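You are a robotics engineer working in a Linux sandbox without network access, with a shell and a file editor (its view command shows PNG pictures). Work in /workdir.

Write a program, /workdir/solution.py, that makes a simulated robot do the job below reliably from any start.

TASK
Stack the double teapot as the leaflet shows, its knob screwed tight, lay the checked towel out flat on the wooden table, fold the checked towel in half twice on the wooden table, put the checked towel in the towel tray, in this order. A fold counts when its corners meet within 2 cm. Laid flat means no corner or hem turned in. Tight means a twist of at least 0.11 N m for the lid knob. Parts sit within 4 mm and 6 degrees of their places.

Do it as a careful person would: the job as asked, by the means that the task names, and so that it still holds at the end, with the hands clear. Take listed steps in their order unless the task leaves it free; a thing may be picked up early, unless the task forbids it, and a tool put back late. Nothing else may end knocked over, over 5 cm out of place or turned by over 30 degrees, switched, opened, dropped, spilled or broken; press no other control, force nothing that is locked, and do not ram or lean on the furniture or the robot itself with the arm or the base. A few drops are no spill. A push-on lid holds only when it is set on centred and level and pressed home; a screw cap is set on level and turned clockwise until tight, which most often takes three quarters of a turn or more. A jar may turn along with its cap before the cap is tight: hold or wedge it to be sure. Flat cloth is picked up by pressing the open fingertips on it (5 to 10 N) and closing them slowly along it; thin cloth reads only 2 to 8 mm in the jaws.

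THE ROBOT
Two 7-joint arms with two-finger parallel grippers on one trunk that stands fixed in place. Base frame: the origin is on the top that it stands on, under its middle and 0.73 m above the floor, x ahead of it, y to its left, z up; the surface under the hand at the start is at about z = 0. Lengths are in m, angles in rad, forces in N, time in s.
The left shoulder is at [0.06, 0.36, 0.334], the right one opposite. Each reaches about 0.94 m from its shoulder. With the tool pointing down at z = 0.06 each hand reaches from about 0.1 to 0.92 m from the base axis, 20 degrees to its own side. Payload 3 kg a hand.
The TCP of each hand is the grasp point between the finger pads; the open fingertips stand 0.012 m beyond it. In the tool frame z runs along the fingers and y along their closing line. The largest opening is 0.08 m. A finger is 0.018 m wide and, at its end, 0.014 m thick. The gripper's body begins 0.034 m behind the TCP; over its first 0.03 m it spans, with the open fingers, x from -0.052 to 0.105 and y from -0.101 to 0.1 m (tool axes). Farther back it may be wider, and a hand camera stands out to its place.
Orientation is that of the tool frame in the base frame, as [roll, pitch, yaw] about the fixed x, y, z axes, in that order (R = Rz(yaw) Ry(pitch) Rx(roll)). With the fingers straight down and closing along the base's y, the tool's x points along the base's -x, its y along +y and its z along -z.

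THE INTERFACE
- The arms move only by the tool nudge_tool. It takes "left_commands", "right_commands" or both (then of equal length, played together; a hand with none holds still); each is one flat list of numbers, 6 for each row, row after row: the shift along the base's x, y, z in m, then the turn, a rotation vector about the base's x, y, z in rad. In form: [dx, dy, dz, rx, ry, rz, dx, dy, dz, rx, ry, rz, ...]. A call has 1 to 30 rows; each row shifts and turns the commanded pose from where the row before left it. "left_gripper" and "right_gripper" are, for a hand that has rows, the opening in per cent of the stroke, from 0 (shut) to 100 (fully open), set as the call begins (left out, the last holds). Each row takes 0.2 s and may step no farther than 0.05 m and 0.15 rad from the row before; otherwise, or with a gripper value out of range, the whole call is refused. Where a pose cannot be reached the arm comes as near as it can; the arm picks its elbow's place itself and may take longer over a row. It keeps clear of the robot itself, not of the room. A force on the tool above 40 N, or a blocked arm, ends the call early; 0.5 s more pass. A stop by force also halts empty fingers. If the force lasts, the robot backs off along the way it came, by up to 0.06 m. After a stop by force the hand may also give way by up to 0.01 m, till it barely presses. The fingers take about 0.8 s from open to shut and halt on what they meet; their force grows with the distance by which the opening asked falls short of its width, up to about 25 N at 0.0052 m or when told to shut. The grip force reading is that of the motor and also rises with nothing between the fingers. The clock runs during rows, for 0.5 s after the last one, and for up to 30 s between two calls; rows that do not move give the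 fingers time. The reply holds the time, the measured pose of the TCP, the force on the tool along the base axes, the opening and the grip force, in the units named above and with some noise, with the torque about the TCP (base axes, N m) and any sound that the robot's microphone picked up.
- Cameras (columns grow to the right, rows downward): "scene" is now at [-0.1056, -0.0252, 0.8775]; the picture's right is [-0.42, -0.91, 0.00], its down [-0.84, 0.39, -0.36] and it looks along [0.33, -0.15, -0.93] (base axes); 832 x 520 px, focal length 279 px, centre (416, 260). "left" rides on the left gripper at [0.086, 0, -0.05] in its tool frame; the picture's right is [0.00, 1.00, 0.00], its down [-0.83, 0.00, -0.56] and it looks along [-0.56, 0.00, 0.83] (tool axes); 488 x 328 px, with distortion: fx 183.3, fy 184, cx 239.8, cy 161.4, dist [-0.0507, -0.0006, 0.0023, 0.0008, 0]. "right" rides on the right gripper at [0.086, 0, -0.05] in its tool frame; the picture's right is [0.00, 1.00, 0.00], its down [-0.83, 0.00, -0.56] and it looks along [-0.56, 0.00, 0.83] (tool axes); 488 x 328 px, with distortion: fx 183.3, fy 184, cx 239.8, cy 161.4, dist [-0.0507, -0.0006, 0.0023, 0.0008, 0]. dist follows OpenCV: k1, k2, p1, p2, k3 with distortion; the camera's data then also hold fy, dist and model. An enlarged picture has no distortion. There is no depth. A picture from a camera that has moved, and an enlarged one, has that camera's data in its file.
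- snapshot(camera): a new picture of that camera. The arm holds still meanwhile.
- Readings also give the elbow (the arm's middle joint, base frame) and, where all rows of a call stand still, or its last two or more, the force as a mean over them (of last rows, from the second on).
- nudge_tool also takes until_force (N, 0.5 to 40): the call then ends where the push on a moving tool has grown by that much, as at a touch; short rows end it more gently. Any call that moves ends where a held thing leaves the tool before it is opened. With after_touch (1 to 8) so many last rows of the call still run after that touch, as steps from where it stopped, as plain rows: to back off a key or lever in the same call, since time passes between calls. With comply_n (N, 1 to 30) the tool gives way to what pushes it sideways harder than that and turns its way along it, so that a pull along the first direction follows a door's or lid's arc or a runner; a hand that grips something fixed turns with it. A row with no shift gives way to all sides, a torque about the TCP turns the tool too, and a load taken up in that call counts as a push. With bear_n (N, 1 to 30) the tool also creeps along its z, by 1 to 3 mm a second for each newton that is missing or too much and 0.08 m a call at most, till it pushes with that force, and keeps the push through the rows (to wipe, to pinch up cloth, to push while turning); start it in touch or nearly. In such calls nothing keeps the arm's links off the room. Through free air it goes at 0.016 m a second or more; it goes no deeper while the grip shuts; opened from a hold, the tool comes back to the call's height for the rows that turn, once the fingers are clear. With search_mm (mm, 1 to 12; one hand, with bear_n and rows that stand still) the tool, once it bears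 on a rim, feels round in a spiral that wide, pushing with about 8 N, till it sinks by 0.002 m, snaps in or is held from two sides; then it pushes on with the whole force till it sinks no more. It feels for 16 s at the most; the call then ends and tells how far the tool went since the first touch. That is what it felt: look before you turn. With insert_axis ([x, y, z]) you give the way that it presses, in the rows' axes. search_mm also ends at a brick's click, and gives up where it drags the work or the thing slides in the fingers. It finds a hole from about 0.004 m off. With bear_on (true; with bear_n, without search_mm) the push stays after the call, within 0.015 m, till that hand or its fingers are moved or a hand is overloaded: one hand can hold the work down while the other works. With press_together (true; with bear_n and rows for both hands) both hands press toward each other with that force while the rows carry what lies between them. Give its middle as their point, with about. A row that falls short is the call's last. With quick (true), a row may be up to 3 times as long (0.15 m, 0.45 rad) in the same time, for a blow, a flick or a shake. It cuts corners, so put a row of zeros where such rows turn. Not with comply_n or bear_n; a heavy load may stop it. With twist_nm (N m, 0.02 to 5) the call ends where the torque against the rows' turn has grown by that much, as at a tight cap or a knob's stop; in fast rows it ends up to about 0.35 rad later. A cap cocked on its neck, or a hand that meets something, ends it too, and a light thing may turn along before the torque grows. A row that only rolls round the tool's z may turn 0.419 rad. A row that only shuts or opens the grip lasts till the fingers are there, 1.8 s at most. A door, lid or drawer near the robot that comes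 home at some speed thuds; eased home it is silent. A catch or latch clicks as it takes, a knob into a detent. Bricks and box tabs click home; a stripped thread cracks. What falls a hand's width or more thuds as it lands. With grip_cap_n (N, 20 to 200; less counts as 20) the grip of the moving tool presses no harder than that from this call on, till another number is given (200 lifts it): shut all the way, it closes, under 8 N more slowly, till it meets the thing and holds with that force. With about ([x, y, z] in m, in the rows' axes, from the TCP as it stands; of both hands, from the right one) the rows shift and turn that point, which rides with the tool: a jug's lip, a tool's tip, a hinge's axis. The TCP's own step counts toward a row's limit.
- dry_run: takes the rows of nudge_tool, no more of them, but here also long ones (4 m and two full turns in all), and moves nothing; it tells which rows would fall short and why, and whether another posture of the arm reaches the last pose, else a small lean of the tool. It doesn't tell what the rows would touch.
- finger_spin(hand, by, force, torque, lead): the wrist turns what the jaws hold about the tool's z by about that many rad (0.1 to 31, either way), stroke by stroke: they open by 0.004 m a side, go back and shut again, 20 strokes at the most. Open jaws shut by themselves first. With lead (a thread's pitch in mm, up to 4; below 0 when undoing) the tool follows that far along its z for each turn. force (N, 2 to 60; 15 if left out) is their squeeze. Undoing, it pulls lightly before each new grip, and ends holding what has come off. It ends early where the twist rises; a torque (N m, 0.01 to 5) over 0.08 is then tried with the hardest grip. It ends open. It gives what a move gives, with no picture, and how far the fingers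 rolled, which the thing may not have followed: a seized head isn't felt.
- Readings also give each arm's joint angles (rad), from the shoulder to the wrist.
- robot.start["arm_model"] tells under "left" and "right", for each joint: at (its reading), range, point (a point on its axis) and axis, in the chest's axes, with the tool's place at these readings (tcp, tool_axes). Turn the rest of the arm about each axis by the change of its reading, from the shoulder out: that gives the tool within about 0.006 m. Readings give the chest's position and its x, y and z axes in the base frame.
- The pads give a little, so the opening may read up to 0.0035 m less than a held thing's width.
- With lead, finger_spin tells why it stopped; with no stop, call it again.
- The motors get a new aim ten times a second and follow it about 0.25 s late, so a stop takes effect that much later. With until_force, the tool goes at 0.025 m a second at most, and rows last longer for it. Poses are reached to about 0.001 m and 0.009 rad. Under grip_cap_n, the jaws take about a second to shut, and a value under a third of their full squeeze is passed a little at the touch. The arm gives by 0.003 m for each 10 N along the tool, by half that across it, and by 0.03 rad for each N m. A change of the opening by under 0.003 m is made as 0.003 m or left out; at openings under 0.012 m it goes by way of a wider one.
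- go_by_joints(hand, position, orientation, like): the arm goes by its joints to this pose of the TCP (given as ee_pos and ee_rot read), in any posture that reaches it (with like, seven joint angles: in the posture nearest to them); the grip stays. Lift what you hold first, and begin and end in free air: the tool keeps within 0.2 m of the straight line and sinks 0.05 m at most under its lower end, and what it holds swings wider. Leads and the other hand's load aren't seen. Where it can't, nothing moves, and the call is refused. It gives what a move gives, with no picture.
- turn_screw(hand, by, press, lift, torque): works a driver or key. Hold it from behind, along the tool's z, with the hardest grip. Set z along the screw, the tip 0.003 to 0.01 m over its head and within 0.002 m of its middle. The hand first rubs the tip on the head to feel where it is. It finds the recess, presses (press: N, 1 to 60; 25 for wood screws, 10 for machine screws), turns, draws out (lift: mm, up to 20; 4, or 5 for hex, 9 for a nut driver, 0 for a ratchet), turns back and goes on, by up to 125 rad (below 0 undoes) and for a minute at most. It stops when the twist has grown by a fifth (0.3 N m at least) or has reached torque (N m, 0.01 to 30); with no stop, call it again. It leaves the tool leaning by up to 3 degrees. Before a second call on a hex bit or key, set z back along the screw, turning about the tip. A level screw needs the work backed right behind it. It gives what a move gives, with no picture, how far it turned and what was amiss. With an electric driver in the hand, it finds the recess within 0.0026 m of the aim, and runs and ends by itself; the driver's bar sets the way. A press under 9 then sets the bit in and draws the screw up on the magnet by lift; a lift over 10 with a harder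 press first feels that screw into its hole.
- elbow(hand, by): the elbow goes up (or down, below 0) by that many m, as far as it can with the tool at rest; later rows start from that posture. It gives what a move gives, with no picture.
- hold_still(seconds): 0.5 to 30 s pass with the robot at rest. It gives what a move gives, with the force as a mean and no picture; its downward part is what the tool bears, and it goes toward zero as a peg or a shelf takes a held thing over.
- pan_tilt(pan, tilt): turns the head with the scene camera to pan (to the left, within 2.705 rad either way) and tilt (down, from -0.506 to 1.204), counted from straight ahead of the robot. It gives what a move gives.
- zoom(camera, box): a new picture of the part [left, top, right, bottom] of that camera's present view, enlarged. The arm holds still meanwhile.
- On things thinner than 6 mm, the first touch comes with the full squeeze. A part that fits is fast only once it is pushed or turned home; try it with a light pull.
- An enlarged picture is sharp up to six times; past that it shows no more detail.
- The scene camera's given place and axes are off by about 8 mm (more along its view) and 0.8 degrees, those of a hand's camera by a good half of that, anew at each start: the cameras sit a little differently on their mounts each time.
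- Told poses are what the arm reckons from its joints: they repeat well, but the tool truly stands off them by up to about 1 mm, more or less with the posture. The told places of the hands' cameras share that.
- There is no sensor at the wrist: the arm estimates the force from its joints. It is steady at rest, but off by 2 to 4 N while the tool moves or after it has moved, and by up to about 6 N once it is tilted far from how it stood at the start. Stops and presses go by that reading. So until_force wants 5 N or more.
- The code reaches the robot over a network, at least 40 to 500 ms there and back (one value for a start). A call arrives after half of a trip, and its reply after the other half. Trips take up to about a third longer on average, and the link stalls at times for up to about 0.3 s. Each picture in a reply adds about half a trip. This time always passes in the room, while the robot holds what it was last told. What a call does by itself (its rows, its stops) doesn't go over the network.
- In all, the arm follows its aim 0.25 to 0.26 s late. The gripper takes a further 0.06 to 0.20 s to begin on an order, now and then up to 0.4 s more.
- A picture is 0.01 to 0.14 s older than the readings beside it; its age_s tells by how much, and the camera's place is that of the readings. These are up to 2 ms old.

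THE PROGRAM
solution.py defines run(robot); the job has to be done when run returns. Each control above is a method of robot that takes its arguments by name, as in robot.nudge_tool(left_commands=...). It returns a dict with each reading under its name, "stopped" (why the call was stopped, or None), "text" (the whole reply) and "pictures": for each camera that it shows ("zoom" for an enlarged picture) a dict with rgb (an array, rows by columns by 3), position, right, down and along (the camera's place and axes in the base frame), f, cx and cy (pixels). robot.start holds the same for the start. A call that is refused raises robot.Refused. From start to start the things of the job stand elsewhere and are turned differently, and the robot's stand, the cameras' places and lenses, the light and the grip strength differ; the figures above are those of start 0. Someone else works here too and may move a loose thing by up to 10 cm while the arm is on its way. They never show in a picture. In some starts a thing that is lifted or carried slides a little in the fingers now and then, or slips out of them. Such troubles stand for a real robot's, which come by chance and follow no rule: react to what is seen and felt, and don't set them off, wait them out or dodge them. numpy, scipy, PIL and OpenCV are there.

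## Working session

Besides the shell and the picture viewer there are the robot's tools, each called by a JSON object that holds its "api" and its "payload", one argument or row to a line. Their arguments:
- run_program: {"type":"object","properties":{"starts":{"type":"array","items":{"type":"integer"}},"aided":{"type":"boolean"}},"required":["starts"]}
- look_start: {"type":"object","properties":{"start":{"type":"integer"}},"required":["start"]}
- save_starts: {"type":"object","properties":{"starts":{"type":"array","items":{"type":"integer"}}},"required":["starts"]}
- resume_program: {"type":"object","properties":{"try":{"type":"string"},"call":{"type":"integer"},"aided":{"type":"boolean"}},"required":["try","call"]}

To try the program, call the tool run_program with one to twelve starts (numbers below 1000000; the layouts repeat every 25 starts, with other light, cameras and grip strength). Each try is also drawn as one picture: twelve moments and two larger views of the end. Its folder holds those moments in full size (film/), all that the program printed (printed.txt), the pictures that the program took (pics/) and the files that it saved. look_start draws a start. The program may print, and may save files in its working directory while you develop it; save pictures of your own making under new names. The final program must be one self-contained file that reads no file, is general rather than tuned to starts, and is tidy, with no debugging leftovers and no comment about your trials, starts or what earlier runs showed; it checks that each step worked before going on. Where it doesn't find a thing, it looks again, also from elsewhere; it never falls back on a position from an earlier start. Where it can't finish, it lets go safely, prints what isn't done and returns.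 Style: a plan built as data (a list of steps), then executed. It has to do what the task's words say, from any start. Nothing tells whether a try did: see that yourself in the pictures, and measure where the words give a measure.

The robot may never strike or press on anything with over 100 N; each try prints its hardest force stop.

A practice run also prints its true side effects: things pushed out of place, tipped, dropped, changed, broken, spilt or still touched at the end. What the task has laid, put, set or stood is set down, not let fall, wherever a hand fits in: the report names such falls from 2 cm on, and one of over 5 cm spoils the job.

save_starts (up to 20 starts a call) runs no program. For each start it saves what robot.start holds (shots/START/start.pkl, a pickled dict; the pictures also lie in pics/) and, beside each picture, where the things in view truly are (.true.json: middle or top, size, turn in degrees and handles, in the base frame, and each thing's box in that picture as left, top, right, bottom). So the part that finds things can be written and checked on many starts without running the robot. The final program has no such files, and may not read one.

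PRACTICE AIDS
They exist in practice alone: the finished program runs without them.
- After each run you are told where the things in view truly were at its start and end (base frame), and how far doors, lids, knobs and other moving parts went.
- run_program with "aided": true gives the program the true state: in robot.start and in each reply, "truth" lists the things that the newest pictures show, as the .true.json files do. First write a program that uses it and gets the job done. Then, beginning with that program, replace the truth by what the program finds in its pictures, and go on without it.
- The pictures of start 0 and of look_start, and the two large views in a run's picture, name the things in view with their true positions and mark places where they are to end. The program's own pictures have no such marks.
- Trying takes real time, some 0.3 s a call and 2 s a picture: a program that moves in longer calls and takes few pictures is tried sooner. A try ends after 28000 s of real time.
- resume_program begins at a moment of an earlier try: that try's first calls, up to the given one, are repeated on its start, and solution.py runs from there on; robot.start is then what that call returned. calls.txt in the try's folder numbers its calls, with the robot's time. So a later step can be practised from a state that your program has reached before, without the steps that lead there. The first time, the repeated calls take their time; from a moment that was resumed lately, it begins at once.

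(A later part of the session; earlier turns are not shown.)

```bash
cd /workdir; cat src/a_geom.py src/b_arm.py src/c_view.py
```

```text
import itertools
from collections import namedtuple

import cv2
import numpy as np
from scipy.optimize import least_squares
from scipy.spatial import cKDTree
from scipy.spatial.transform import Rotation

# ---------------------------------------------------------------- geometry

UP = np.array([0.0, 0.0, 1.0])
Pose = namedtuple("Pose", "p R")
rad = np.radians


class Trouble(Exception):
    """A step did not work out and may be tried again."""


def norm(v):
    return np.linalg.norm(v, axis=-1)


def unit(v):
    v = np.asarray(v, float)
    return v / np.maximum(norm(v), 1e-12)[..., None]


def wrap(angle):
    return (angle + np.pi) % (2 * np.pi) - np.pi


def heading(angle):
    angle = np.asarray(angle, float)
    return np.stack([np.cos(angle), np.sin(angle), 0 * angle], -1)


def bearing(v):
    return np.arctan2(v[..., 1], v[..., 0])


def at_height(p, z):
    return np.array([p[0], p[1], z])


def turn(rotvec):
    return Rotation.from_rotvec(rotvec).as_matrix()


def turned(angle):
    return turn(UP * angle)


def rotvec(R):
    return Rotation.from_matrix(R).as_rotvec()


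def angle_between(a, b):
    return np.arctan2(norm(np.cross(a, b)), np.dot(a, b))


def swing(a, b):
    """The least rotation that takes direction a to direction b."""
    return turn(unit(np.cross(a, b)) * angle_between(a, b))


def tool_rot(yaw, pointing=-UP):
    """Tool axes with the camera side toward yaw, leaned so that the fingers point as given."""
    c, s = np.cos(yaw), np.sin(yaw)
    return swing(-UP, pointing) @ np.array([[c, s, 0], [s, -c, 0], [0, 0, -1.0]])


def tool_yaw(R):
    return bearing(swing(R[:, 2], -UP) @ R[:, 0])


def compose(a, b):
    return Pose(a.p + a.R @ b.p, a.R @ b.R)


def inverse(a):
    return Pose(-a.R.T @ a.p, a.R.T)


def shifted(pose, by):
    return Pose(pose.p + by, pose.R)


def about(pose, pivot, R):
    """The pose turned about a point, with both the point and the turn given in its own frame."""
    return compose(pose, Pose(pivot - R @ pivot, R))


def carry(pose, points):
    return pose.p + np.asarray(points) @ pose.R.T


# ---------------------------------------------------------------- arms

UPPER_ARM, FOREARM, WRIST_BACK, WRIST_SIDE = 0.3266, 0.3928, 0.207, 0.088
STROKE = 0.08


class Rig:
    """The robot with its latest readings."""

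    def __init__(self, robot):
        self.robot = robot
        self.state = dict(robot.start)
        self.left, self.right = Arm(self, "left", rad(135)), Arm(self, "right", rad(225))

    def call(self, control, **arguments):
        reply = getattr(self.robot, control)(**arguments)
        self.state.update(reply)
        return reply

    def play(self, rows, gap=None, **options):
        """Plays rows, given by arm. Tells whether a stop that was asked for ended them."""
        count = len(next(iter(rows.values())))
        for part in np.array_split(np.arange(count), (count + 29) // 30):
            arguments = dict(options)
            for arm, own in rows.items():
                arguments[arm.name + "_commands"] = np.asarray(own, float)[part].ravel().tolist()
                if gap is not None:
                    arguments[arm.name + "_gripper"] = float(np.clip(100 * gap / STROKE, 0, 100))
            stopped = self.call("nudge_tool", **arguments)["stopped"]
            if stopped and ("as was asked" in stopped or "by the amount" in stopped):
                return True
            if stopped:
                raise Trouble(stopped)
        return False

    def follow(self, paths, speed=0.22, **options):
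        """Moves arms together through their poses, easing in and out at each."""
        rows = {arm: [] for arm in paths}
        last = {arm: arm.pose for arm in paths}
        for goals in zip(*paths.values()):
            legs = {arm: arm.leg(last[arm], goal) for arm, goal in zip(paths, goals)}
            for arm, own in paced(legs, speed).items():
                rows[arm] += own
            last = dict(zip(paths, goals))
        return self.play(rows, **options)


def row_between(a, b):
    return np.r_[b.p - a.p, rotvec(b.R @ a.R.T)]


def paced(legs, speed):
    """Rows for legs (functions from 0..1 to poses) that start and end slowly."""
    effort = 0.0
    for leg in legs.values():
        poses = [leg(u) for u in np.linspace(0, 1, 9)]
        steps = np.array([row_between(a, b) for a, b in zip(poses, poses[1:])])
        effort = max(effort, 8 * norm(steps[:, :3]).max() / (0.2 * speed), 8 * norm(steps[:, 3:]).max() / 0.14)
    for count in itertools.count(1):
        shares = np.minimum(0.5 * np.minimum(np.arange(1, count + 1), np.arange(count, 0, -1)), 1.0)
        if shares.sum() >= effort:
            break
    marks = np.r_[0, np.cumsum(shares) / shares.sum()]
    poses = {arm: [leg(u) for u in marks] for arm, leg in legs.items()}
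    return {arm: [row_between(a, b) for a, b in zip(own, own[1:])] for arm, own in poses.items()}


class Arm:
    def __init__(self, rig, name, middle_yaw):
        self.rig, self.name, self.middle_yaw = rig, name, middle_yaw
        self.shoulder = np.array(rig.state["chest position"]) + rig.state["arm_model"][name]["point"][0]
        self.mount, self.wood, self.load = np.zeros(6), None, None

    def reading(self, key):
        return np.array(self.rig.state[self.name + "_" + key], float)

    @property
    def pose(self):
        return Pose(self.reading("ee_pos"), Rotation.from_euler("xyz", self.reading("ee_rot")).as_matrix())

    @property
    def gap(self):
        return float(self.reading("finger_gap"))

    def azimuth(self, p):
        return bearing(p - self.shoulder)

    def radius(self, p):
        return norm((p - self.shoulder)[:2])

    def roll(self, pose):
        """How far the last joint stands from the middle of its range."""
        return wrap(tool_yaw(pose.R) - self.azimuth(pose.p) - self.middle_yaw)

    def joints(self, pose):
        """Elbow and wrist for a pose, and how far the wrist is from the shoulder."""
        outward = unit(np.cross(pose.R[:, 2], heading(self.azimuth(pose.p) - np.pi / 2))) * -1
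        wrist = pose.p - WRIST_BACK * pose.R[:, 2] - WRIST_SIDE * outward
        span, along = norm(wrist - self.shoulder), unit(wrist - self.shoulder)
        run = min((UPPER_ARM ** 2 - FOREARM ** 2 + span ** 2) / (2 * span), UPPER_ARM)
        rise = np.sqrt(max(UPPER_ARM ** 2 - run ** 2, 0))
        return self.shoulder + run * along + rise * unit(UP - along[2] * along), wrist, span

    def reaches(self, pose):
        return 0.225 < self.joints(pose)[2] < 0.712 and abs(self.roll(pose)) < rad(152)

    def leg(self, a, b):
        """The way between two poses: straight if short, else round the shoulder."""
        start, sweep = self.azimuth(a.p), wrap(self.azimuth(b.p) - self.azimuth(a.p))
        yaw, spin = tool_yaw(a.R), sweep + self.roll(b) - self.roll(a)
        near = min(self.radius(a.p), self.radius(b.p))
        curved = self.radius((a.p + b.p) / 2) < min(near, 0.36) - 0.01

        def pose_at(u):
            p = a.p + u * (b.p - a.p)
            if curved:
                reach = self.radius(a.p) + u * (self.radius(b.p) - self.radius(a.p))
                p = at_height(self.shoulder + reach * heading(start + u * sweep), p[2])
            return Pose(p, tool_rot(yaw + u * spin, unit((1 - u) * a.R[:, 2] + u * b.R[:, 2])))

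        return pose_at

    def go(self, *poses, **options):
        return self.rig.follow({self: poses}, **options)

    def nudge(self, by, count=1, spin=0.0, rest=0, **options):
        rows = [np.r_[np.asarray(by) / count, UP * spin / count]] * count + [np.zeros(6)] * rest
        return self.rig.play({self: rows}, **options)

    def set_gap(self, gap):
        self.nudge(0 * UP, gap=gap)
        return self.gap


# ---------------------------------------------------------------- cameras

HAND_CAMERA = Pose(np.array([0.086, 0.0, -0.05]), np.array([[0, -0.8275, -0.5615], [1, 0, 0], [0, -0.5615, 0.8275]]))
DIRECTIONS = 8


def hand_pixels(tool, points):
    """Where points fall in the plain picture of a hand camera."""
    local = carry(inverse(compose(tool, HAND_CAMERA)), points)
    xy = local[:, :2] / np.maximum(local[:, 2:], 1e-3)
    return 183.6 * xy * (1 - 0.05 * np.minimum((xy ** 2).sum(1, keepdims=True), 3)) + [240, 162]


def sample(image, pixels, outside=0.0):
    """Interpolated values of an image at an array of pixel positions."""
    flat = pixels.reshape(-1, 2)
    padded = np.zeros(((len(flat) // 512 + 1) * 512, 2), np.float32)
    padded[:len(flat)] = np.clip(flat, -9, 9999)
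    values = cv2.remap(image, padded.reshape(-1, 512, 2), None, cv2.INTER_LINEAR, borderValue=(outside,) * 4)
    return values.reshape((-1,) + image.shape[2:])[:len(flat)].reshape(pixels.shape[:-1] + image.shape[2:])


def disc(radius):
    return cv2.getStructuringElement(cv2.MORPH_ELLIPSE, (2 * int(radius) + 1,) * 2)


def hues(rgb):
    """Red and blue against green, as logarithms."""
    log = np.log(cv2.GaussianBlur(np.asarray(rgb, np.float32), (0, 0), 0.7) + 2)
    return log[..., ::2] - log[..., 1:2]


def wood_hue(rgb):
    """The hue of the table in this light: the commonest warm one."""
    values = hues(rgb).reshape(-1, 2)
    wood = np.array([0.24, -0.4])
    for reach in (0.25, 0.15, 0.08, 0.08):
        wood = np.median(np.vstack([values[norm(values - wood) < reach], wood]), axis=0)
    return wood


def colour_classes(rgb, wood):
    red, blue = np.moveaxis(hues(rgb) - wood, -1, 0)
    cool = blue > 0.16 - 0.15 * np.clip(red, -0.4, 0)
    grey = cool & (red > -0.42) & (red < 0.05)
    wooden = ~cool & (blue > -0.5) & (red > -0.2) & (red < 0.4)
    level = rgb.mean(2) / np.median(rgb.mean(2)[wooden] if wooden.any() else rgb)
    classes = dict(wood=wooden, cool=cool, grey=grey, dark=grey & (level < 0.85), light=grey & (level > 0.6),
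                   blue=cool & (red < -0.42), red=(red > 0.25) & (blue > 0.1), yellow=(blue <= -0.5) & (red < 0.18))
    return {name: mask.astype(np.float32) for name, mask in classes.items()}


class View:
    """An enlarged picture with its camera, corrected by the measured error of the camera's mount."""

    def __init__(self, picture, mount, wood):
        self.told = Pose(np.array(picture["position"]), Rotation.from_matrix(
            np.column_stack([picture[key] for key in ("right", "down", "along")])).as_matrix())
        self.f, self.centre = picture["f"], np.array([picture["cx"], picture["cy"]]) - 0.5
        self.rgb = cv2.GaussianBlur(np.asarray(picture["rgb"], np.float32), (0, 0), 0.9)
        self.clear = np.zeros(self.rgb.shape[:2], np.float32)
        self.clear[3:-3, 3:-3] = 1
        level = cv2.GaussianBlur(self.rgb.mean(2), (0, 0), 3)[..., None] + 0.2 * np.median(self.rgb) + 3
        self.slopes = [cv2.Sobel(self.rgb, -1, *order, scale=0.125) / level for order in ((1, 0), (0, 1))]
        self.colours, self.spreads = colour_classes(self.rgb, wood), {}
        self.remount(mount)

    def remount(self, mount):
        self.camera = compose(self.told, Pose(mount[:3], turn(mount[3:])))
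        return self

    def project(self, points):
        local = (points - self.camera.p) @ self.camera.R
        return self.f * local[..., :2] / np.maximum(local[..., 2:], 1e-3) + self.centre

    def scale(self, point):
        """Pixels to the metre at a point."""
        return self.f / max((point - self.camera.p) @ self.camera.R[:, 2], 1e-3)

    def on_plane(self, pixels, z):
        rays = np.concatenate([(pixels - self.centre) / self.f, np.ones(pixels.shape[:-1] + (1,))], -1) @ self.camera.R.T
        return self.camera.p + rays * (z - self.camera.p[2]) / np.minimum(rays[..., 2:], -1e-3)

    def sees(self, points):
        return sample(self.clear, self.project(points)) > 0.5

    def hide(self, points, margin=2):
        """Leaves out the part of the picture that a convex body covers."""
        hull = cv2.convexHull(np.clip(self.project(points), -9999, 9999).round().astype(np.int32))
        cv2.fillConvexPoly(self.clear, hull, 0)
        cv2.polylines(self.clear, [hull], True, 0, 2 * margin)

    def paint(self, colour, points):
        """At which of the points a colour shows."""
        return sample(self.colours[colour] * self.clear, self.project(points)) > 0.5

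    def edge(self, dx, dy, normals):
        """From 0 to 1: how clearly slopes make an edge across the normals."""
        across = ((dx * normals[..., :1] + dy * normals[..., 1:]) ** 2).mean(-1)
        total = (dx ** 2 + dy ** 2).mean(-1) + 1e-9
        return (across / total) ** 4 * across / (across + 0.035 ** 2), np.sqrt(across)

    def spread(self, reach):
        """For each direction, the clearest edge within reach of each pixel."""
        if reach not in self.spreads:
            normals = heading(np.arange(DIRECTIONS) * np.pi / DIRECTIONS)[:, :2].astype(np.float32)
            self.spreads[reach] = np.array([cv2.dilate(self.edge(*self.slopes, n)[0], disc(reach)) for n in normals])
        return self.spreads[reach]

    def match(self, pixels, normals, reach):
        """For points of a contour: the edge that each belongs to, and how clear that is."""
        steps = np.linspace(-reach - 1, reach + 1, 2 * int(reach + 1) * 2 + 1)
        probes = pixels[:, None] + steps[:, None] * normals[:, None]
        clarity, height = self.edge(*(sample(s, probes) for s in self.slopes), normals[:, None])
        before, here, after = height[:, :-2], height[:, 1:-1], height[:, 2:]
        merit = clarity[:, 1:-1] * np.sqrt(here) * ((here >= before) & (here > after)) / (1 + 2 * (steps[1:-1] / reach) ** 2)
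        best = np.arange(len(pixels)), merit.argmax(1)
        fine = 0.5 * (before - after)[best] / np.minimum((before + after - 2 * here)[best], -1e-9)
        offset = steps[1:-1][best[1]] + np.clip(fine, -0.5, 0.5) * (steps[1] - steps[0])
        return pixels + offset[:, None] * normals, clarity[:, 1:-1][best] * (merit[best] > 0)


def hand_boxes(gap):
    """The hand as boxes (low and high corners) in the tool's frame; the fingers come first."""
    fingers = [((-wide, gap / 2, back), (wide, gap / 2 + thick, front))
               for wide, thick, back, front in ((0.009, 0.016, -0.01, 0.012), (0.011, 0.027, -0.034, -0.01))]
    fingers += [((low[0], -high[1], low[2]), (high[0], -low[1], high[2])) for low, high in fingers]
    return np.array(fingers + [((-0.027, -0.101, -0.11), (0.027, 0.101, -0.034)), ((-0.052, -0.02, -0.11), (0, 0.02, -0.034)),
                               ((0, -0.025, -0.11), (0.112, 0.025, -0.034)), ((-0.046, -0.046, -0.2), (0.046, 0.046, -0.11))])


def box(low, high):
    return np.array(list(itertools.product(*zip(low, high))))


def look(arm, points=None):
    """An enlarged picture of the points, or of all in sight, by the arm's camera."""
    pixels = np.array([[0, 0], [488, 328]]) if points is None else np.clip(hand_pixels(arm.pose, points), 0, [488, 328])
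    middle, size = (pixels.min(0) + pixels.max(0)) / 2, np.ptp(pixels, axis=0)
    half = np.array([244, 164]) * np.clip(max(size / [488, 328]), 1 / 6, 1)
    middle = np.clip(middle, half, [488, 328] - half)
    frame = [int(round(v)) for v in np.r_[middle - half, middle + half]]
    picture = arm.rig.call("zoom", camera=arm.name, box=frame)["pictures"]["zoom"]
    if arm.wood is None:
        arm.wood = wood_hue(picture["rgb"])
    view = View(picture, arm.mount, arm.wood)
    for low, high in hand_boxes(arm.gap)[:4]:
        view.hide(carry(arm.pose, box(low, high)), 4)
    return view
```

```bash
cd /workdir; cat dev/x_dbg.py dev/x_tw.py dev/x_e.py
```

```text
# ---- development tracing
import time as _time, traceback as _tb
np.set_printoptions(precision=4, suppress=True, linewidth=170)
_LOG = open('log.txt', 'w'); _S = []; _TR = {}
_NAMES = dict(kettle='enamel kettle', teapot='enamel teapot', strainer='tea strainer', lid='teapot lid', knob='lid knob', collar='knob collar')
def log(*a):
    print('%.0f' % float(_S[0].rig.state['t']) if _S else '', *a, file=_LOG, flush=True)
def _mm(v): return '(' + ' '.join('%.1f' % (1000 * x) for x in v) + ')'
def _err(kind, pose):
    t = _TR.get(_NAMES[kind.name])
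    if not t: return ''
    d = carry(pose, kind.centre) - t['centre']
    if kind.limbs: d += heading(rad(t['yaw'])) * (0.003 if kind is TEAPOT else 0.0017)
    return 'err' + _mm(d) + ' tilt %.0f/%s' % (np.degrees(tilt_of(pose)), t['tilt'])
_Scene_init = Scene.__init__
def _init(self, robot):
    if 'arm_model' not in robot.start:
        robot.start['arm_model'] = {'left': {'point': [[0.06, 0.36, 0]]}, 'right': {'point': [[0.06, -0.36, 0]]}}; robot.start['chest position'] = [0, 0, 0.334]
    _Scene_init(self, robot); _S.append(self)
Scene.__init__ = _init
_call = Rig.call; _N = [0, 0]
def _traced_call(self, control, **kw):
    r = _call(self, control, **kw); _N[0] += 1; _N[1] += control == 'zoom'
    for t in r.get('truth') or []: _TR[t['name']] = t
    extra = [x for x in r['text'].split('\n') if 'heard' in x or 'short' in x or 'reach' in x]
    if (r['stopped'] and 'as was asked' not in r['stopped']) or extra: log('   call', _N[0], str(r['stopped'])[8:80], [x[:10] + x[-90:] for x in extra], r.get('right_ee_pos'))
    return r
Rig.call = _traced_call
def _wrap(name, show):
    f = globals()[name]
    def g(*a, **k):
        t0 = _time.process_time(); r = f(*a, **k); m = show(r, *a, **k)
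        if m: log(name, m, '[c%d p%d %.1fs]' % (_N[0], _N[1], _time.process_time() - t0))
        return r
    globals()[name] = g
_wrap('fit', lambda r, kind, poses, views, span, rise=1, *a, **k: None if span == 0.015 or span == 0.016 else '%s %.2f %s %s' % (kind.name, r[0], _mm(r[1].p), _err(kind, r[1])))
_wrap('calibrate', lambda r, s: _mm(s.right.mount))
_wrap('detect', lambda r, kind, *a: kind.name + str([(round(float(q), 2), p.p[:2].round(3).tolist()) for q, p in r]))
_wrap('choose_grasp', lambda r, s, kind, pose, things, leans=0, *a, **k: None if leans == (0,) else kind.name + (' None' if r is None else ' lean %.0f tilt %.0f roll %.0f' % (np.degrees(angle_between(-r.R[:, 2], pose.R[:, 2])), np.degrees(angle_between(r.R[:, 2], -UP)), np.degrees(s.right.roll(r)))))
_wrap('pick', lambda r, s, kind, tool: 'gap %.4f' % s.right.gap)
_wrap('feel_way', lambda r, arm, g, *a, **k: '%s dz %.1f' % (r, 1000 * (arm.pose.p[2] - g.p[2])))
_wrap('set_down', lambda r, s, g: _mm(s.right.pose.p))
_wrap('seen_in_hand', lambda r, s, v: _err(s.right.load.kind, compose(s.right.pose, s.right.load.pose)))
_succeeds = succeeds
def succeeds(scene, name, action, *a):
    log('==', name, '[c%d]' % _N[0])
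    def traced(*a):
        try: action(*a)
        except Trouble as t: log('TROUBLE', t); raise
    return _succeeds(scene, name, traced, *a)
# ---- towel experiments (aided)
_L={0: [0.5923, 0.0338, 0.3231], 1: [0.6083, -0.0785, 0.3212], 2: [0.4851, -0.0084, 0.3271], 3: [0.6003, -0.0188, 0.306], 4: [0.6047, 0.0371, 0.3303], 5: [0.4834, -0.0389, 0.3798], 6: [0.6394, 0.0254, 0.3905], 7: [0.5347, 0.0123, 0.3251], 8: [0.5367, -0.0232, 0.3087], 9: [0.5669, 0.0525, 0.3565], 10: [0.557, -0.0549, 0.3454], 11: [0.5328, 0.0478, 0.3874], 12: [0.5755, 0.0202, 0.2984], 13: [0.6123, 0.01, 0.343], 14: [0.4835, -0.0402, 0.3624], 15: [0.6558, 0.0258, 0.3743], 16: [0.6169, -0.0519, 0.2944], 17: [0.5571, -0.0508, 0.3551], 18: [0.5583, -0.0457, 0.3456], 19: [0.5971, -0.0014, 0.3179], 20: [0.5279, -0.0221, 0.2838], 21: [0.4845, 0.0264, 0.3851], 22: [0.5513, -0.0948, 0.3177], 23: [0.4846, 0.0174, 0.3115], 24: [0.5566, -0.0557, 0.3205]}
def which(robot): return min(_L,key=lambda s:np.linalg.norm(np.array(_L[s])-robot.start['left_ee_pos']))
class X: pass
def setup(robot):
    sc=Scene(robot); X.sc=sc; X.rig=sc.rig; X.L,X.R=sc.left,sc.right
    X.cam=robot.start['pictures'].get('scene') if 'pictures' in robot.start else None
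    r=sc.rig.call('snapshot',camera='scene'); X.cam=r['pictures']['scene']
    for t in robot.start.get('truth') or []: _TR.setdefault(t['name'],t)
    X.f=rad(_TR['wooden table']['yaw']-90); X.S,X.T=heading(X.f),heading(X.f-np.pi/2); X.F=np.array([X.T,X.S,UP])
    X.edge=np.array(_TR['wooden table']['top'])@X.S+0.395
    t=_TR['towel tray']; X.tray=Pose(at_height(t.get('top',t.get('centre')),0),turned(rad(t['yaw'])))
    X.t0=(carry(X.tray,TRAY_RIM)@X.T).max(); X.t1=np.array(_TR['enamel kettle']['centre'])@X.T-0.082
    X.mid=X.T*(X.t0+X.t1)/2+X.S*(X.edge-0.21)
    return sc
def ts(p): return np.round(np.asarray(p)@X.F.T*1000).astype(int).tolist()
def tw(tag,at=None,r=0.24):
    P=X.cam; d=(X.mid if at is None else at)-np.array(P['position']); z=d@P['along']; u=P['f']*(d@P['right'])/z+P['cx']; v=P['f']*(d@P['down'])/z+P['cy']; r=P['f']*r/z
    X.rig.call('zoom',camera='scene',box=[int(x) for x in (max(u-1.6*r,0),max(v-r,0),u+1.6*r,v+r)])
    t=_TR['checked towel']; C=np.array(t['own_corners']); log(tag,ts(C),'open',t['lies_open'],'top',t['top_z'],'c%d'%_N[0]); return C
def hands(tag): log(tag,*['%s %s F%.1f gap%.1f'%(a.name[0],ts(a.pose.p),a.reading('wrist_force')[2],1000*a.gap) for a in (X.L,X.R)])
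def glide(ways,speed=0.15,**k):
    X.rig.play(paced(ways,speed),**k)

def hover(goals,w):
    X.rig.follow({a:[within_reach(a,Pose(at_height(a.pose.p,max(a.pose.p[2],0.2)),a.pose.R)),within_reach(a,Pose(at_height(g.p,0.2),g.R)),Pose(at_height(g.p,0.04),g.R)] for a,g in goals.items()},gap=w)
def safely(f,*a,**k):
    for _ in range(3):
        try: return f(*a,**k)
        except Trouble as t: log('  SPIKE',str(t)[8:40])
def nip(arms,w,press=0.001,cap=200,top=0.02):
    zs=[]
    for a in arms:
        for f in (5,6,7):
            safely(a.nudge,UP*(0.007-a.pose.p[2]),int((a.pose.p[2]-0.007)/0.003)+1,until_force=f)
            if a.pose.p[2]<top-0.002: break
        zs.append(a.pose.p[2])
    safely(X.rig.play,{a:[np.r_[-UP*press,0,0,0]] for a in arms}); F=[a.reading('wrist_force')[2] for a in arms]
    safely(X.rig.play,{a:[np.zeros(6)] for a in arms},gap=0,grip_cap_n=cap); g=[a.gap for a in arms]
    X.rig.play({a:[np.r_[UP*0.006,0,0,0]]*2 for a in arms})
    log('  pinch',*['%s z%.1f F%.1f gap %.1f>%.1f'%(a.name[0],1000*z,f,1000*q,1000*a.gap) for a,z,f,q in zip(arms,zs,F,g)])
    if min(a.gap for a in arms)<0.0012: raise SystemExit('missed')
def hz(a): X.rig.call('zoom',camera=a.name,box=[120,140,360,301])
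def drop(arms,w):
    X.rig.play({a:[np.zeros(6)]*2 for a in arms},gap=w)
    X.rig.follow({a:[within_reach(a,shifted(a.pose,UP*0.07))] for a in arms},speed=0.1)
def away():
    X.rig.follow({X.L:[within_reach(X.L,Pose(at_height(X.L.pose.p,0.3),X.L.pose.R)),PARKED],X.R:[within_reach(X.R,Pose(at_height(X.R.pose.p,0.3),X.R.pose.R)),Pose(X.R.shoulder+0.5*heading(X.f-0.7)+UP*0.1,tool_rot(X.f-0.7+rad(160)))]})
def flat(v): return unit(at_height(v,0))
class Bar:
    """the hands as one rigid body; x from left to right (or given), y = way of the drape"""
    def __init__(s,arms,x=None,slack=0.0):
        s.arms=arms; m=np.mean([a.pose.p for a in arms],0); s.at=np.r_[m,bearing(arms[1].pose.p-arms[0].pose.p if x is None else x),0]
        inv=inverse(s.pose(s.at)); s.loc={a:compose(inv,a.pose) for a in arms}
        if len(arms)==2: s.loc={a:Pose(l.p*[1-slack/2/abs(l.p[0]),1,0],l.R) for a,l in s.loc.items()}
    def pose(s,v): return Pose(v[:3],turned(v[3])@turn([-v[4],0,0]))
    def to(s,p,yaw=None,lean=0,speed=0.15):
        a=s.at; b=np.r_[p,a[3]+(0 if yaw is None else wrap(yaw-a[3])),rad(lean)]
        def way(arm):
            off=arm.pose.p-compose(s.pose(a),s.loc[arm]).p
            return lambda u:shifted(compose(s.pose(a+u*(b-a)),s.loc[arm]),(1-u)*off)
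        glide({arm:way(arm) for arm in s.arms},speed); s.at=b
        X.es=min(getattr(X,'es',9),X.R.reading('elbow')@X.S-X.R.shoulder@X.S)
def drape(bar,end,y,length,drag=0.015,lean=(0,0),speed=0.12,zend=0.02):
    yaw=bearing(y)-np.pi/2; end=at_height(end,0)
    bar.to(end-y*(length+drag+0.0)+UP*(length+0.02),yaw,lean[0],0.12); tw('hang',bar.at[:3]-UP*length/2)
    bar.to(end-y*(drag+0.02)+UP*(zend+0.015),yaw,lean[1],speed); bar.to(end+UP*zend,yaw,lean[1],0.05)
def lay(C,w=0.05,L=0.04,e_in=0.016,slack=0.002,ang=0,zend=0.045,lean=-10,**k):
    e=flat(C[3]-C[0]); n=np.cross(e,UP); G={}
    for a,c,sg in ((X.L,C[0],1),(X.R,C[3],-1)):
        u=np.cos(rad(ang))*n+np.sin(rad(ang))*sg*e
        G[a]=Pose(c+u*(L-w/2)+(0 if ang else sg*e*e_in),tool_rot(bearing(-sg*e)+sg*rad(ang)))
    hover(G,w); nip([X.L,X.R],w,**k)
    bar=Bar([X.L,X.R],slack=slack); t=min(X.mid@X.T+0.005,X.t1-0.205)
    p=X.T*t+X.S*max(X.R.shoulder@X.S+0.52,bar.at[:3]@X.S)
    bar.to(p+UP*0.41); bar.to(p+UP*0.41,bearing(X.T),10)
    drape(bar,X.T*t+X.S*(X.edge-0.04),X.S,0.37,lean=(35,lean),zend=zend); 
    X.rig.play({a:[np.r_[X.S*0.01,0,0,0]]*2+[np.zeros(6)] for a in (X.L,X.R)},gap=0.07)
    drop([X.L,X.R],0.07); away(); C=tw('flat'); log('sides',[int(1000*norm(C[i]-C[i-1])) for i in range(4)]); return C
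def fold1(C,w=0.05,e_in=0.014,way=1,bias=0.0,unshear=0.0,**k):
    a,b=(C[0]+C[1])/2,(C[2]+C[3])/2; e=flat(b-a); n=flat(C[0]+C[3]-C[1]-C[2]); sh=unshear*((b-a)@n)/2
    a,b=a+n*sh,b-n*sh; log('shear %.1f'%np.degrees(e@n)); e=flat(b-a)
    hover({X.L:Pose(a+e*e_in+n*bias,tool_rot(bearing(-e))),X.R:Pose(b-e*e_in+n*bias,tool_rot(bearing(-e)))},w); nip([X.L,X.R],w,**k)
    bar=Bar([X.L,X.R],x=e*way,slack=0.0); t=X.t=min((X.t0+X.t1)/2+0.005,X.t1-0.205); bar.to(X.T*t+X.S*(bar.at[:3]@X.S)+UP*0.22,speed=0.1)
    drape(bar,X.T*t+X.S*(X.edge-(0.04 if way>0 else 0.21)),X.S*way,0.195,lean=(10,0),speed=0.08,zend=0.025)
    drop([X.L,X.R],w); away(); C=tw('fold1',r=0.2); log('ERR1',[ts(C[i]-C[j]) for i,j in ((0,1),(3,2))]); return C
def spread(C): return int(1000*max(norm((a-b)[:2]) for a in C for b in C))
def fold2(C,w=0.05,ins=(0.014,0.014),lean=12,way=-1,**k):
    a,b=(C[0]+C[1])/2,(C[2]+C[3])/2; M=at_height((a+b)/2,0); K=X.T*X.t+X.S*(M@X.S+0.195); n=flat(K-M); lean=np.tan(rad(lean))
    hover({X.L:Pose(K-n*ins[0],tool_rot(bearing(n),unit(-UP-lean*n))),X.R:Pose(M+n*ins[1],tool_rot(bearing(-n),unit(-UP+lean*n)))},w); nip([X.L,X.R],w,top=0.022,**k)
    y=X.T*way; bar=Bar([X.L,X.R],x=np.cross(flat(np.cross(n,UP))*way,UP)); bar.to(at_height(bar.at[:3],0.06),speed=0.08); hz(X.R); bar.to(at_height(bar.at[:3],0.17),speed=0.08)
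    drape(bar,bar.at[:3]+y*0.09,y,0.145,lean=(0,0),speed=0.06,zend=0.028)
    drop([X.L,X.R],w); away(); C=tw('fold2',r=0.17); log('ERR2',spread(C)); return C
def run(robot):
  try:
    setup(robot); s=which(robot); C=tw('start')
    C=lay(C)
    C=fold1(C,unshear={1:0,3:0.5,7:1,17:0.5,21:1,22:0.5}[s])
    C=fold2(C,**{1:dict(),3:dict(w=0.044),7:dict(ins=(0.014,0.006)),17:dict(press=0.0025),21:dict(w=0.056,ins=(0.02,0.02)),22:dict(ins=(0.006,0.01),press=0.002)}[s])
  except (Trouble,SystemExit) as t: log('END',t)
```

```bash
cd /workdir; cat src/f_table.py src/g_scene.py src/h_survey.py
```

```text
# ---------------------------------------------------------------- the table

CELL = 0.005
GRID = np.stack(np.meshgrid(np.arange(-0.15, 1.15, CELL), np.arange(-1.1, 0.6, CELL), [0.0]), -1)[:, :, 0]


def painted(views, colour, points=GRID):
    return np.any([view.paint(colour, points) for view in views], axis=0)


def largest(mask):
    _, labels, stats, _ = cv2.connectedComponentsWithStats(mask.astype(np.uint8))
    return labels == 1 + stats[1:, cv2.CC_STAT_AREA].argmax() if len(stats) > 1 else mask


def grown(mask, cells):
    """The mask grown by that many cells, or shrunk if they are below 0."""
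    return (cv2.dilate if cells > 0 else cv2.erode)(mask.astype(np.uint8), disc(abs(cells))) > 0


def filled(mask):
    return cv2.fillConvexPoly(np.zeros(mask.shape, np.uint8), cv2.convexHull(cv2.findNonZero(mask.astype(np.uint8))), 1) > 0


class Table:
    """Its top as far as it was seen, with the directions out (to the front edge) and along (to the right)."""

    def __init__(self, views):
        self.bare = largest(grown(grown(painted(views, "wood"), -1), 1))
        if self.bare.sum() * CELL ** 2 < 0.1:
            raise Trouble("the table is not in view")
        self.top = filled(self.bare)
        rim = GRID[self.bare & grown(~self.bare & painted(views, "cool") & ~grown(self.top, -5), 2)]
        angles = rad(np.arange(-20, 66, 0.5))
        depths = rim @ heading(angles).T
        limits = np.percentile(depths, 95, axis=0)
        index = np.exp(-np.abs(depths - limits) / 0.012).sum(0).argmax()
        self.facing, self.edge = angles[index], np.median(depths[depths[:, index] > limits[index] - 0.025, index]) - CELL / 2
        self.out, self.along = heading(self.facing), heading(self.facing - np.pi / 2)

    def spots(self, middle, reach, every=1):
        points = GRID[::every, ::every][grown(self.top, 2)[::every, ::every]]
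        return points[norm((points - middle)[:, :2]) < reach]


def find_tray(views):
    """The tray's pose, with y along its length, or None unless all of it is in view."""
    points = GRID[largest(grown(grown(painted(views, "yellow", GRID + UP * TRAY_TOP), -1), 1))]
    if len(points) < 100:
        return None
    middle, size, angle = cv2.minAreaRect(points[:, :2].astype(np.float32))
    if np.abs(np.sort(size) - 2 * TRAY_HALF).max() > 0.025:
        return None
    return Pose(at_height(middle, 0), turned(rad(angle) + (size[0] > size[1]) * np.pi / 2))


# ---------------------------------------------------------------- what stands where, and ways round it

def box_distance(points, low, high):
    beyond = np.maximum(low - points, points - high)
    return norm(np.maximum(beyond, 0)) + np.minimum(beyond.max(-1), 0)


def segment_distance(points, a, b):
    share = np.clip((points - a) @ (b - a) / ((b - a) @ (b - a) + 1e-12), 0, 1)
    return norm(points - a - share[:, None] * (b - a))


def within_reach(arm, pose):
    """The pose, drawn toward the shoulder or pushed from it till the arm reaches it."""
    for _ in range(40):
        span = arm.joints(pose)[2]
        if 0.23 < span < 0.708:
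            break
        pose = shifted(pose, 0.008 * np.sign(0.5 - span) * heading(arm.azimuth(pose.p)))
    return pose


class Scene:
    """The robot and all that it knows of the table."""

    def __init__(self, robot):
        self.rig = Rig(robot)
        self.left, self.right = self.rig.left, self.rig.right
        self.table = self.board = self.leaflet = self.tray = None
        self.things, self.stacked = {}, [KETTLE]

    def obstacles(self, things=None, without=()):
        """Points on all that stands on the table."""
        things = self.things if things is None else things
        solids = [(pose, kind.solid) for kind, pose in things.items() if kind not in without]
        solids += [(self.leaflet, LEAFLET_SOLID), (self.tray, TRAY_RIM)]
        return np.vstack([-UP] + [carry(pose, points) for pose, points in solids if pose is not None])

    def off_board(self, points):
        """How far points are outside the board's outline."""
        if self.board is None:
            return np.ones(points.shape[:-1])
        return box_distance(carry(inverse(self.board), points)[..., :2], -BOARD_HALF, BOARD_HALF)

    def headroom(self, tool, gap):
        """How far the fingers, and the rest of the hand, are above table and board."""
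        corners = carry(tool, np.array([box(*corner) for corner in hand_boxes(gap)]))
        heights = (corners[..., 2] - BOARD_TOP * (self.off_board(corners) < 0.003)).min(1)
        return heights[:4].min(), heights[4:].min()

    def room(self, arm, tool, gap, points):
        """The least distance from the hand and the arm to the points."""
        elbow, wrist, _ = arm.joints(tool)
        knuckle = tool.p - WRIST_BACK * tool.R[:, 2]
        links = min(segment_distance(points, a, b).min() - radius
                    for a, b, radius in ((knuckle, wrist, 0.065), (wrist, elbow, 0.07), (elbow, arm.shoulder, 0.08)))
        local = carry(inverse(tool), points[norm(points - tool.p) < 0.25])
        hand = box_distance(local[:, None], *hand_boxes(gap).transpose(1, 0, 2)).min(initial=0.1)
        return min(links, hand, wrist[2] - 0.08, self.headroom(tool, gap)[1])

    def travel(self, arm, goal, **options):
        """Moves the arm to the goal by the lowest way that is clear, also for what it holds."""
        points, gap = self.obstacles(), max(arm.gap, options.get("gap", 0))
        tree, ways = cKDTree(points), []

        def room(tool):
            held = 1.0 if arm.load is None else tree.query(carry(compose(tool, arm.load.pose), arm.load.kind.solid))[0].min()
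            return min(held, self.room(arm, tool, gap, points))

        start = arm.pose
        ends = [(end.p, 0.7 * room(end) - 0.001) for end in (start, goal)]
        for height in (0, 0.12, 0.17, 0.22, 0.27, 0.32, 0.38):
            stops = [within_reach(arm, Pose(at_height(end.p, height), end.R)) for end in (start, goal) if height > end.p[2] + 0.01] + [goal]
            poses = [arm.leg(a, b)(u) for a, b in zip([start] + stops, stops)
                     for u in np.linspace(0, 1, 3 + int(norm(b.p - a.p) / 0.02 + abs(arm.roll(b) - arm.roll(a)) / 0.2))]
            slack = min(room(pose) - min([0.02] + [least + 0.15 * norm(pose.p - p) for p, least in ends]) for pose in poses)
            ways.append((slack, stops))
            if slack >= 0:
                break
        slack, stops = best(ways)[0]
        if slack < -0.012:
            raise Trouble("no clear way for the %s arm" % arm.name)
        arm.go(*stops, **options)


# ---------------------------------------------------------------- looking for the things

PARTS = [TEAPOT, LID, STRAINER, KNOB, COLLAR]
SURE = 0.33
PARKED = Pose(np.array([0.46, 0.36, 0.38]), tool_rot(np.pi))
# Poses from which the kettle's rim shows how the camera sits: yaw from the arm's direction, height, shift in the tool's x and y.
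RIM_VIEWS = [(225, 0.29, -0.06, 0), (320, 0.21, -0.02, 0.03), (225, 0.17, 0, -0.02), (115, 0.21, -0.01, 0.03)]


def overhead(scene, point, height=0.44):
    """A pose of the right hand from which its camera looks nearly straight down on the point."""
    out = scene.table.out
    return within_reach(scene.right, Pose(at_height(point - 0.03 * out, height), tool_rot(scene.table.facing + np.pi, unit(-UP - 0.2 * out))))


def look_at_patch(scene, middle, along=0.185, out=0.125):
    return look(scene.right, at_height(middle, 0) + box([-along, -out, 0], [along, out, 0]) @ [scene.table.along, scene.table.out, UP])


def hide_thing(views, kind, pose):
    for view, hull in itertools.product(views, kind.hulls):
        view.hide(carry(pose, hull))


def spot_kettle(scene):
    """A wide view of the table, and about where the kettle is in it."""
    arm = scene.right
    for azimuth in rad([15, -15, 45]):
        lookout = Pose(at_height(arm.shoulder + 0.5 * heading(azimuth), 0.47), tool_rot(azimuth + rad(190), unit(-UP - 0.2 * heading(azimuth))))
        scene.rig.follow({hand: [within_reach(hand, Pose(at_height(hand.pose.p, max(hand.pose.p[2], 0.38)), hand.pose.R)), goal]
                          for hand, goal in ((arm, lookout), (scene.left, PARKED))}, gap=STROKE)
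        view = look(arm)
        scene.table = Table([view])
        spots = candidates(KETTLE, [view], scene.table.spots(arm.shoulder, 0.9, 2), 1)
        if spots:
            return view, spots[0]
    raise Trouble("the kettle is not in view")


def calibrate(scene):
    """Measures the kettle's place and the error of the camera's mount from views of the kettle's rim."""
    arm, kettle, rim = scene.right, scene.things[KETTLE], KETTLE.edges[:2]
    views, poses = [], []
    for yaw, height, x, y in RIM_VIEWS:
        R = tool_rot(arm.azimuth(kettle.p) + rad(yaw))
        scene.travel(arm, within_reach(arm, Pose(at_height(kettle.p, height) + R @ [x, y, 0], R)))
        views.append(look(arm, ball(kettle.p + UP * KETTLE.height, 0.062)))
        poses.append(fit(KETTLE, [shifted(kettle, UP * z) for z in (-0.008, 0, 0.008)], views[-1:], 0.016, 0.003, LEVEL)[1])

    def errors(x, found, size):
        pose = shifted(kettle, np.r_[x[6:], 0])
        return np.concatenate([robust_misfit(pose, view.remount(x[:6]), f, size) for view, f in zip(views, found)] + [x[:3] / 0.004, x[3:6] / 0.008])

    x = np.r_[arm.mount, 0, 0]
    for size in (3.0, 0.8, 0.6):
        found = [matches(rim, pose, view, 0.0008) for pose, view in zip(poses, views)]
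        x = least_squares(errors, x, args=(found, size), x_scale=0.001).x
        errors(x, found, size)
        poses = [shifted(kettle, np.r_[x[6:], 0])] * len(views)
    if min(quality(rim, poses[0], [view]) for view in views) < 0.45:
        raise Trouble("the views of the kettle do not agree")
    arm.mount, scene.things[KETTLE] = x[:6], poses[0]


def survey(scene):
    """Finds the table's edge, the board, the leaflet, the tray, the kettle and the loose parts."""
    arm = scene.right
    scene.things.clear()
    wide, spot = spot_kettle(scene)
    out, along = scene.table.out, scene.table.along
    middle = spot + 0.05 * along + 0.07 * out
    arm.go(overhead(scene, middle))
    whole = look_at_patch(scene, middle, 0.4, 0.26)
    tiles = [look_at_patch(scene, middle + 0.17 * i * along + 0.11 * j * out) for i in (-1, 1) for j in (-1, 1)]
    found = detect(KETTLE, [whole], scene.table.spots(middle, 0.4))
    if not found or found[0][0] < SURE:
        raise Trouble("the kettle is not in view")
    kettle = found[0][1]
    scene.things[KETTLE] = Pose(at_height(kettle.p + UP * 0.1 @ kettle.R.T, BOARD_TOP), np.eye(3))
    spots = scene.table.spots(kettle.p, 0.55, 2)
    score, leaflet = find_leaflet([wide, whole], spots[(spots - kettle.p) @ out < -0.08], scene.table.facing)
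    scene.leaflet = leaflet if score > 0.7 else None
    calibrate(scene)
    for view in [wide, whole] + tiles:
        view.remount(arm.mount)
    scene.table, scene.tray = Table([wide, whole]), find_tray([wide])
    scene.board = find_board([whole], scene.things[KETTLE], scene.table.facing)
    scene.things[KETTLE] = with_limbs(KETTLE, scene.things[KETTLE], tiles)[1]
    hide_thing(tiles, KETTLE, scene.things[KETTLE])
    for kind in PARTS:
        found = detect(kind, tiles, scene.table.spots(middle, 0.5))
        if found and found[0][0] > 0.4:
            scene.things[kind] = with_limbs(kind, found[0][1], tiles)[1] if kind.limbs else found[0][1]
            hide_thing(tiles, kind, scene.things[kind])
    for kind in PARTS:
        if kind not in scene.things:
            seek(scene, kind, middle, tiles)


def close_views(scene, kind, pose):
    """Two pictures of a thing from close by, taken where nothing hides it."""
    arm, middle = scene.right, carry(pose, kind.centre)
    points, options = scene.obstacles(without=[kind]), []
    above = points[points[:, 2] > middle[2]].tolist() + [-UP]
    for yaw, rise in itertools.product(rad(np.arange(0, 360, 20)), (0.1, 0.15)):
        R = tool_rot(yaw)
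        pair = [within_reach(arm, Pose(middle + R @ [-0.02, side, -rise - kind.height / 2], R)) for side in (-0.045, 0.045)]
        if not all(arm.reaches(tool) and hand_pixels(tool, middle[None])[0, 1] < 195 for tool in pair):
            continue
        room = min(scene.room(arm, tool, STROKE, points) for tool in pair)
        sight = min(segment_distance(np.array(above), middle, carry(tool, HAND_CAMERA.p)).min() for tool in pair) - kind.radius
        if room > 0.012:
            options.append((60 * min(sight, 0.005) - 0.3 * abs(arm.roll(pair[0]) - arm.roll(arm.pose)) - 6 * rise, pair))
    if not options:
        raise Trouble("no place from which to look at the " + kind.name)
    views = []
    for tool in sorted(best(options)[0][1], key=lambda tool: norm(tool.p - arm.pose.p)):
        scene.travel(arm, tool, gap=STROKE)
        views.append(look(arm, ball(middle, norm(kind.solid - kind.centre).max() + 0.015)))
    return views


def inspect(scene, kind, pose):
    """Measures a thing that should be near the pose; tells whether it is there."""
    views = close_views(scene, kind, pose)
    middle = carry(pose, kind.centre)
    guesses = [kind.resting(middle, axis) for axis in kind.axes]
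    if middle[2] > 0.09:
        guesses = [shifted(guess, middle - carry(guess, kind.centre)) for guess in guesses]
    score, pose = fit(kind, guesses, views, 0.012, thorough=True)
    if score > SURE:
        scene.things[kind] = with_limbs(kind, pose, views)[1] if kind.limbs else pose
    else:
        scene.things.pop(kind, None)
    return score > SURE


def seek(scene, kind, near, views=()):
    """Looks for a loose part, first near a point and then from other places over the table."""
    scene.things.pop(kind, None)
    out, along, kettle = scene.table.out, scene.table.along, scene.things[KETTLE].p
    places = [near, near + 0.12 * along] + [kettle + a * along + b * out for a, b in ((0.2, 0.12), (-0.15, 0.12), (0.2, -0.1), (-0.15, -0.1), (-0.45, 0))]
    for place in [None] * bool(views) + places:
        if place is not None:
            scene.travel(scene.right, overhead(scene, place, 0.36), gap=STROKE)
            views = [look_at_patch(scene, place, 0.21, 0.15)]
            for other, pose in scene.things.items():
                hide_thing(views, other, pose)
        for score, pose in detect(kind, views, scene.table.spots(near, 0.9))[:2]:
            if score > 0.15 and inspect(scene, kind, pose):
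                return
    raise Trouble("the %s is nowhere to be seen" % kind.name)


def locate(scene, kind):
    """The pose of a loose part as it is now."""
    last = scene.things.get(kind)
    if last is None or not inspect(scene, kind, last):
        seek(scene, kind, (last or scene.things[KETTLE]).p)
    return scene.things[kind]
```

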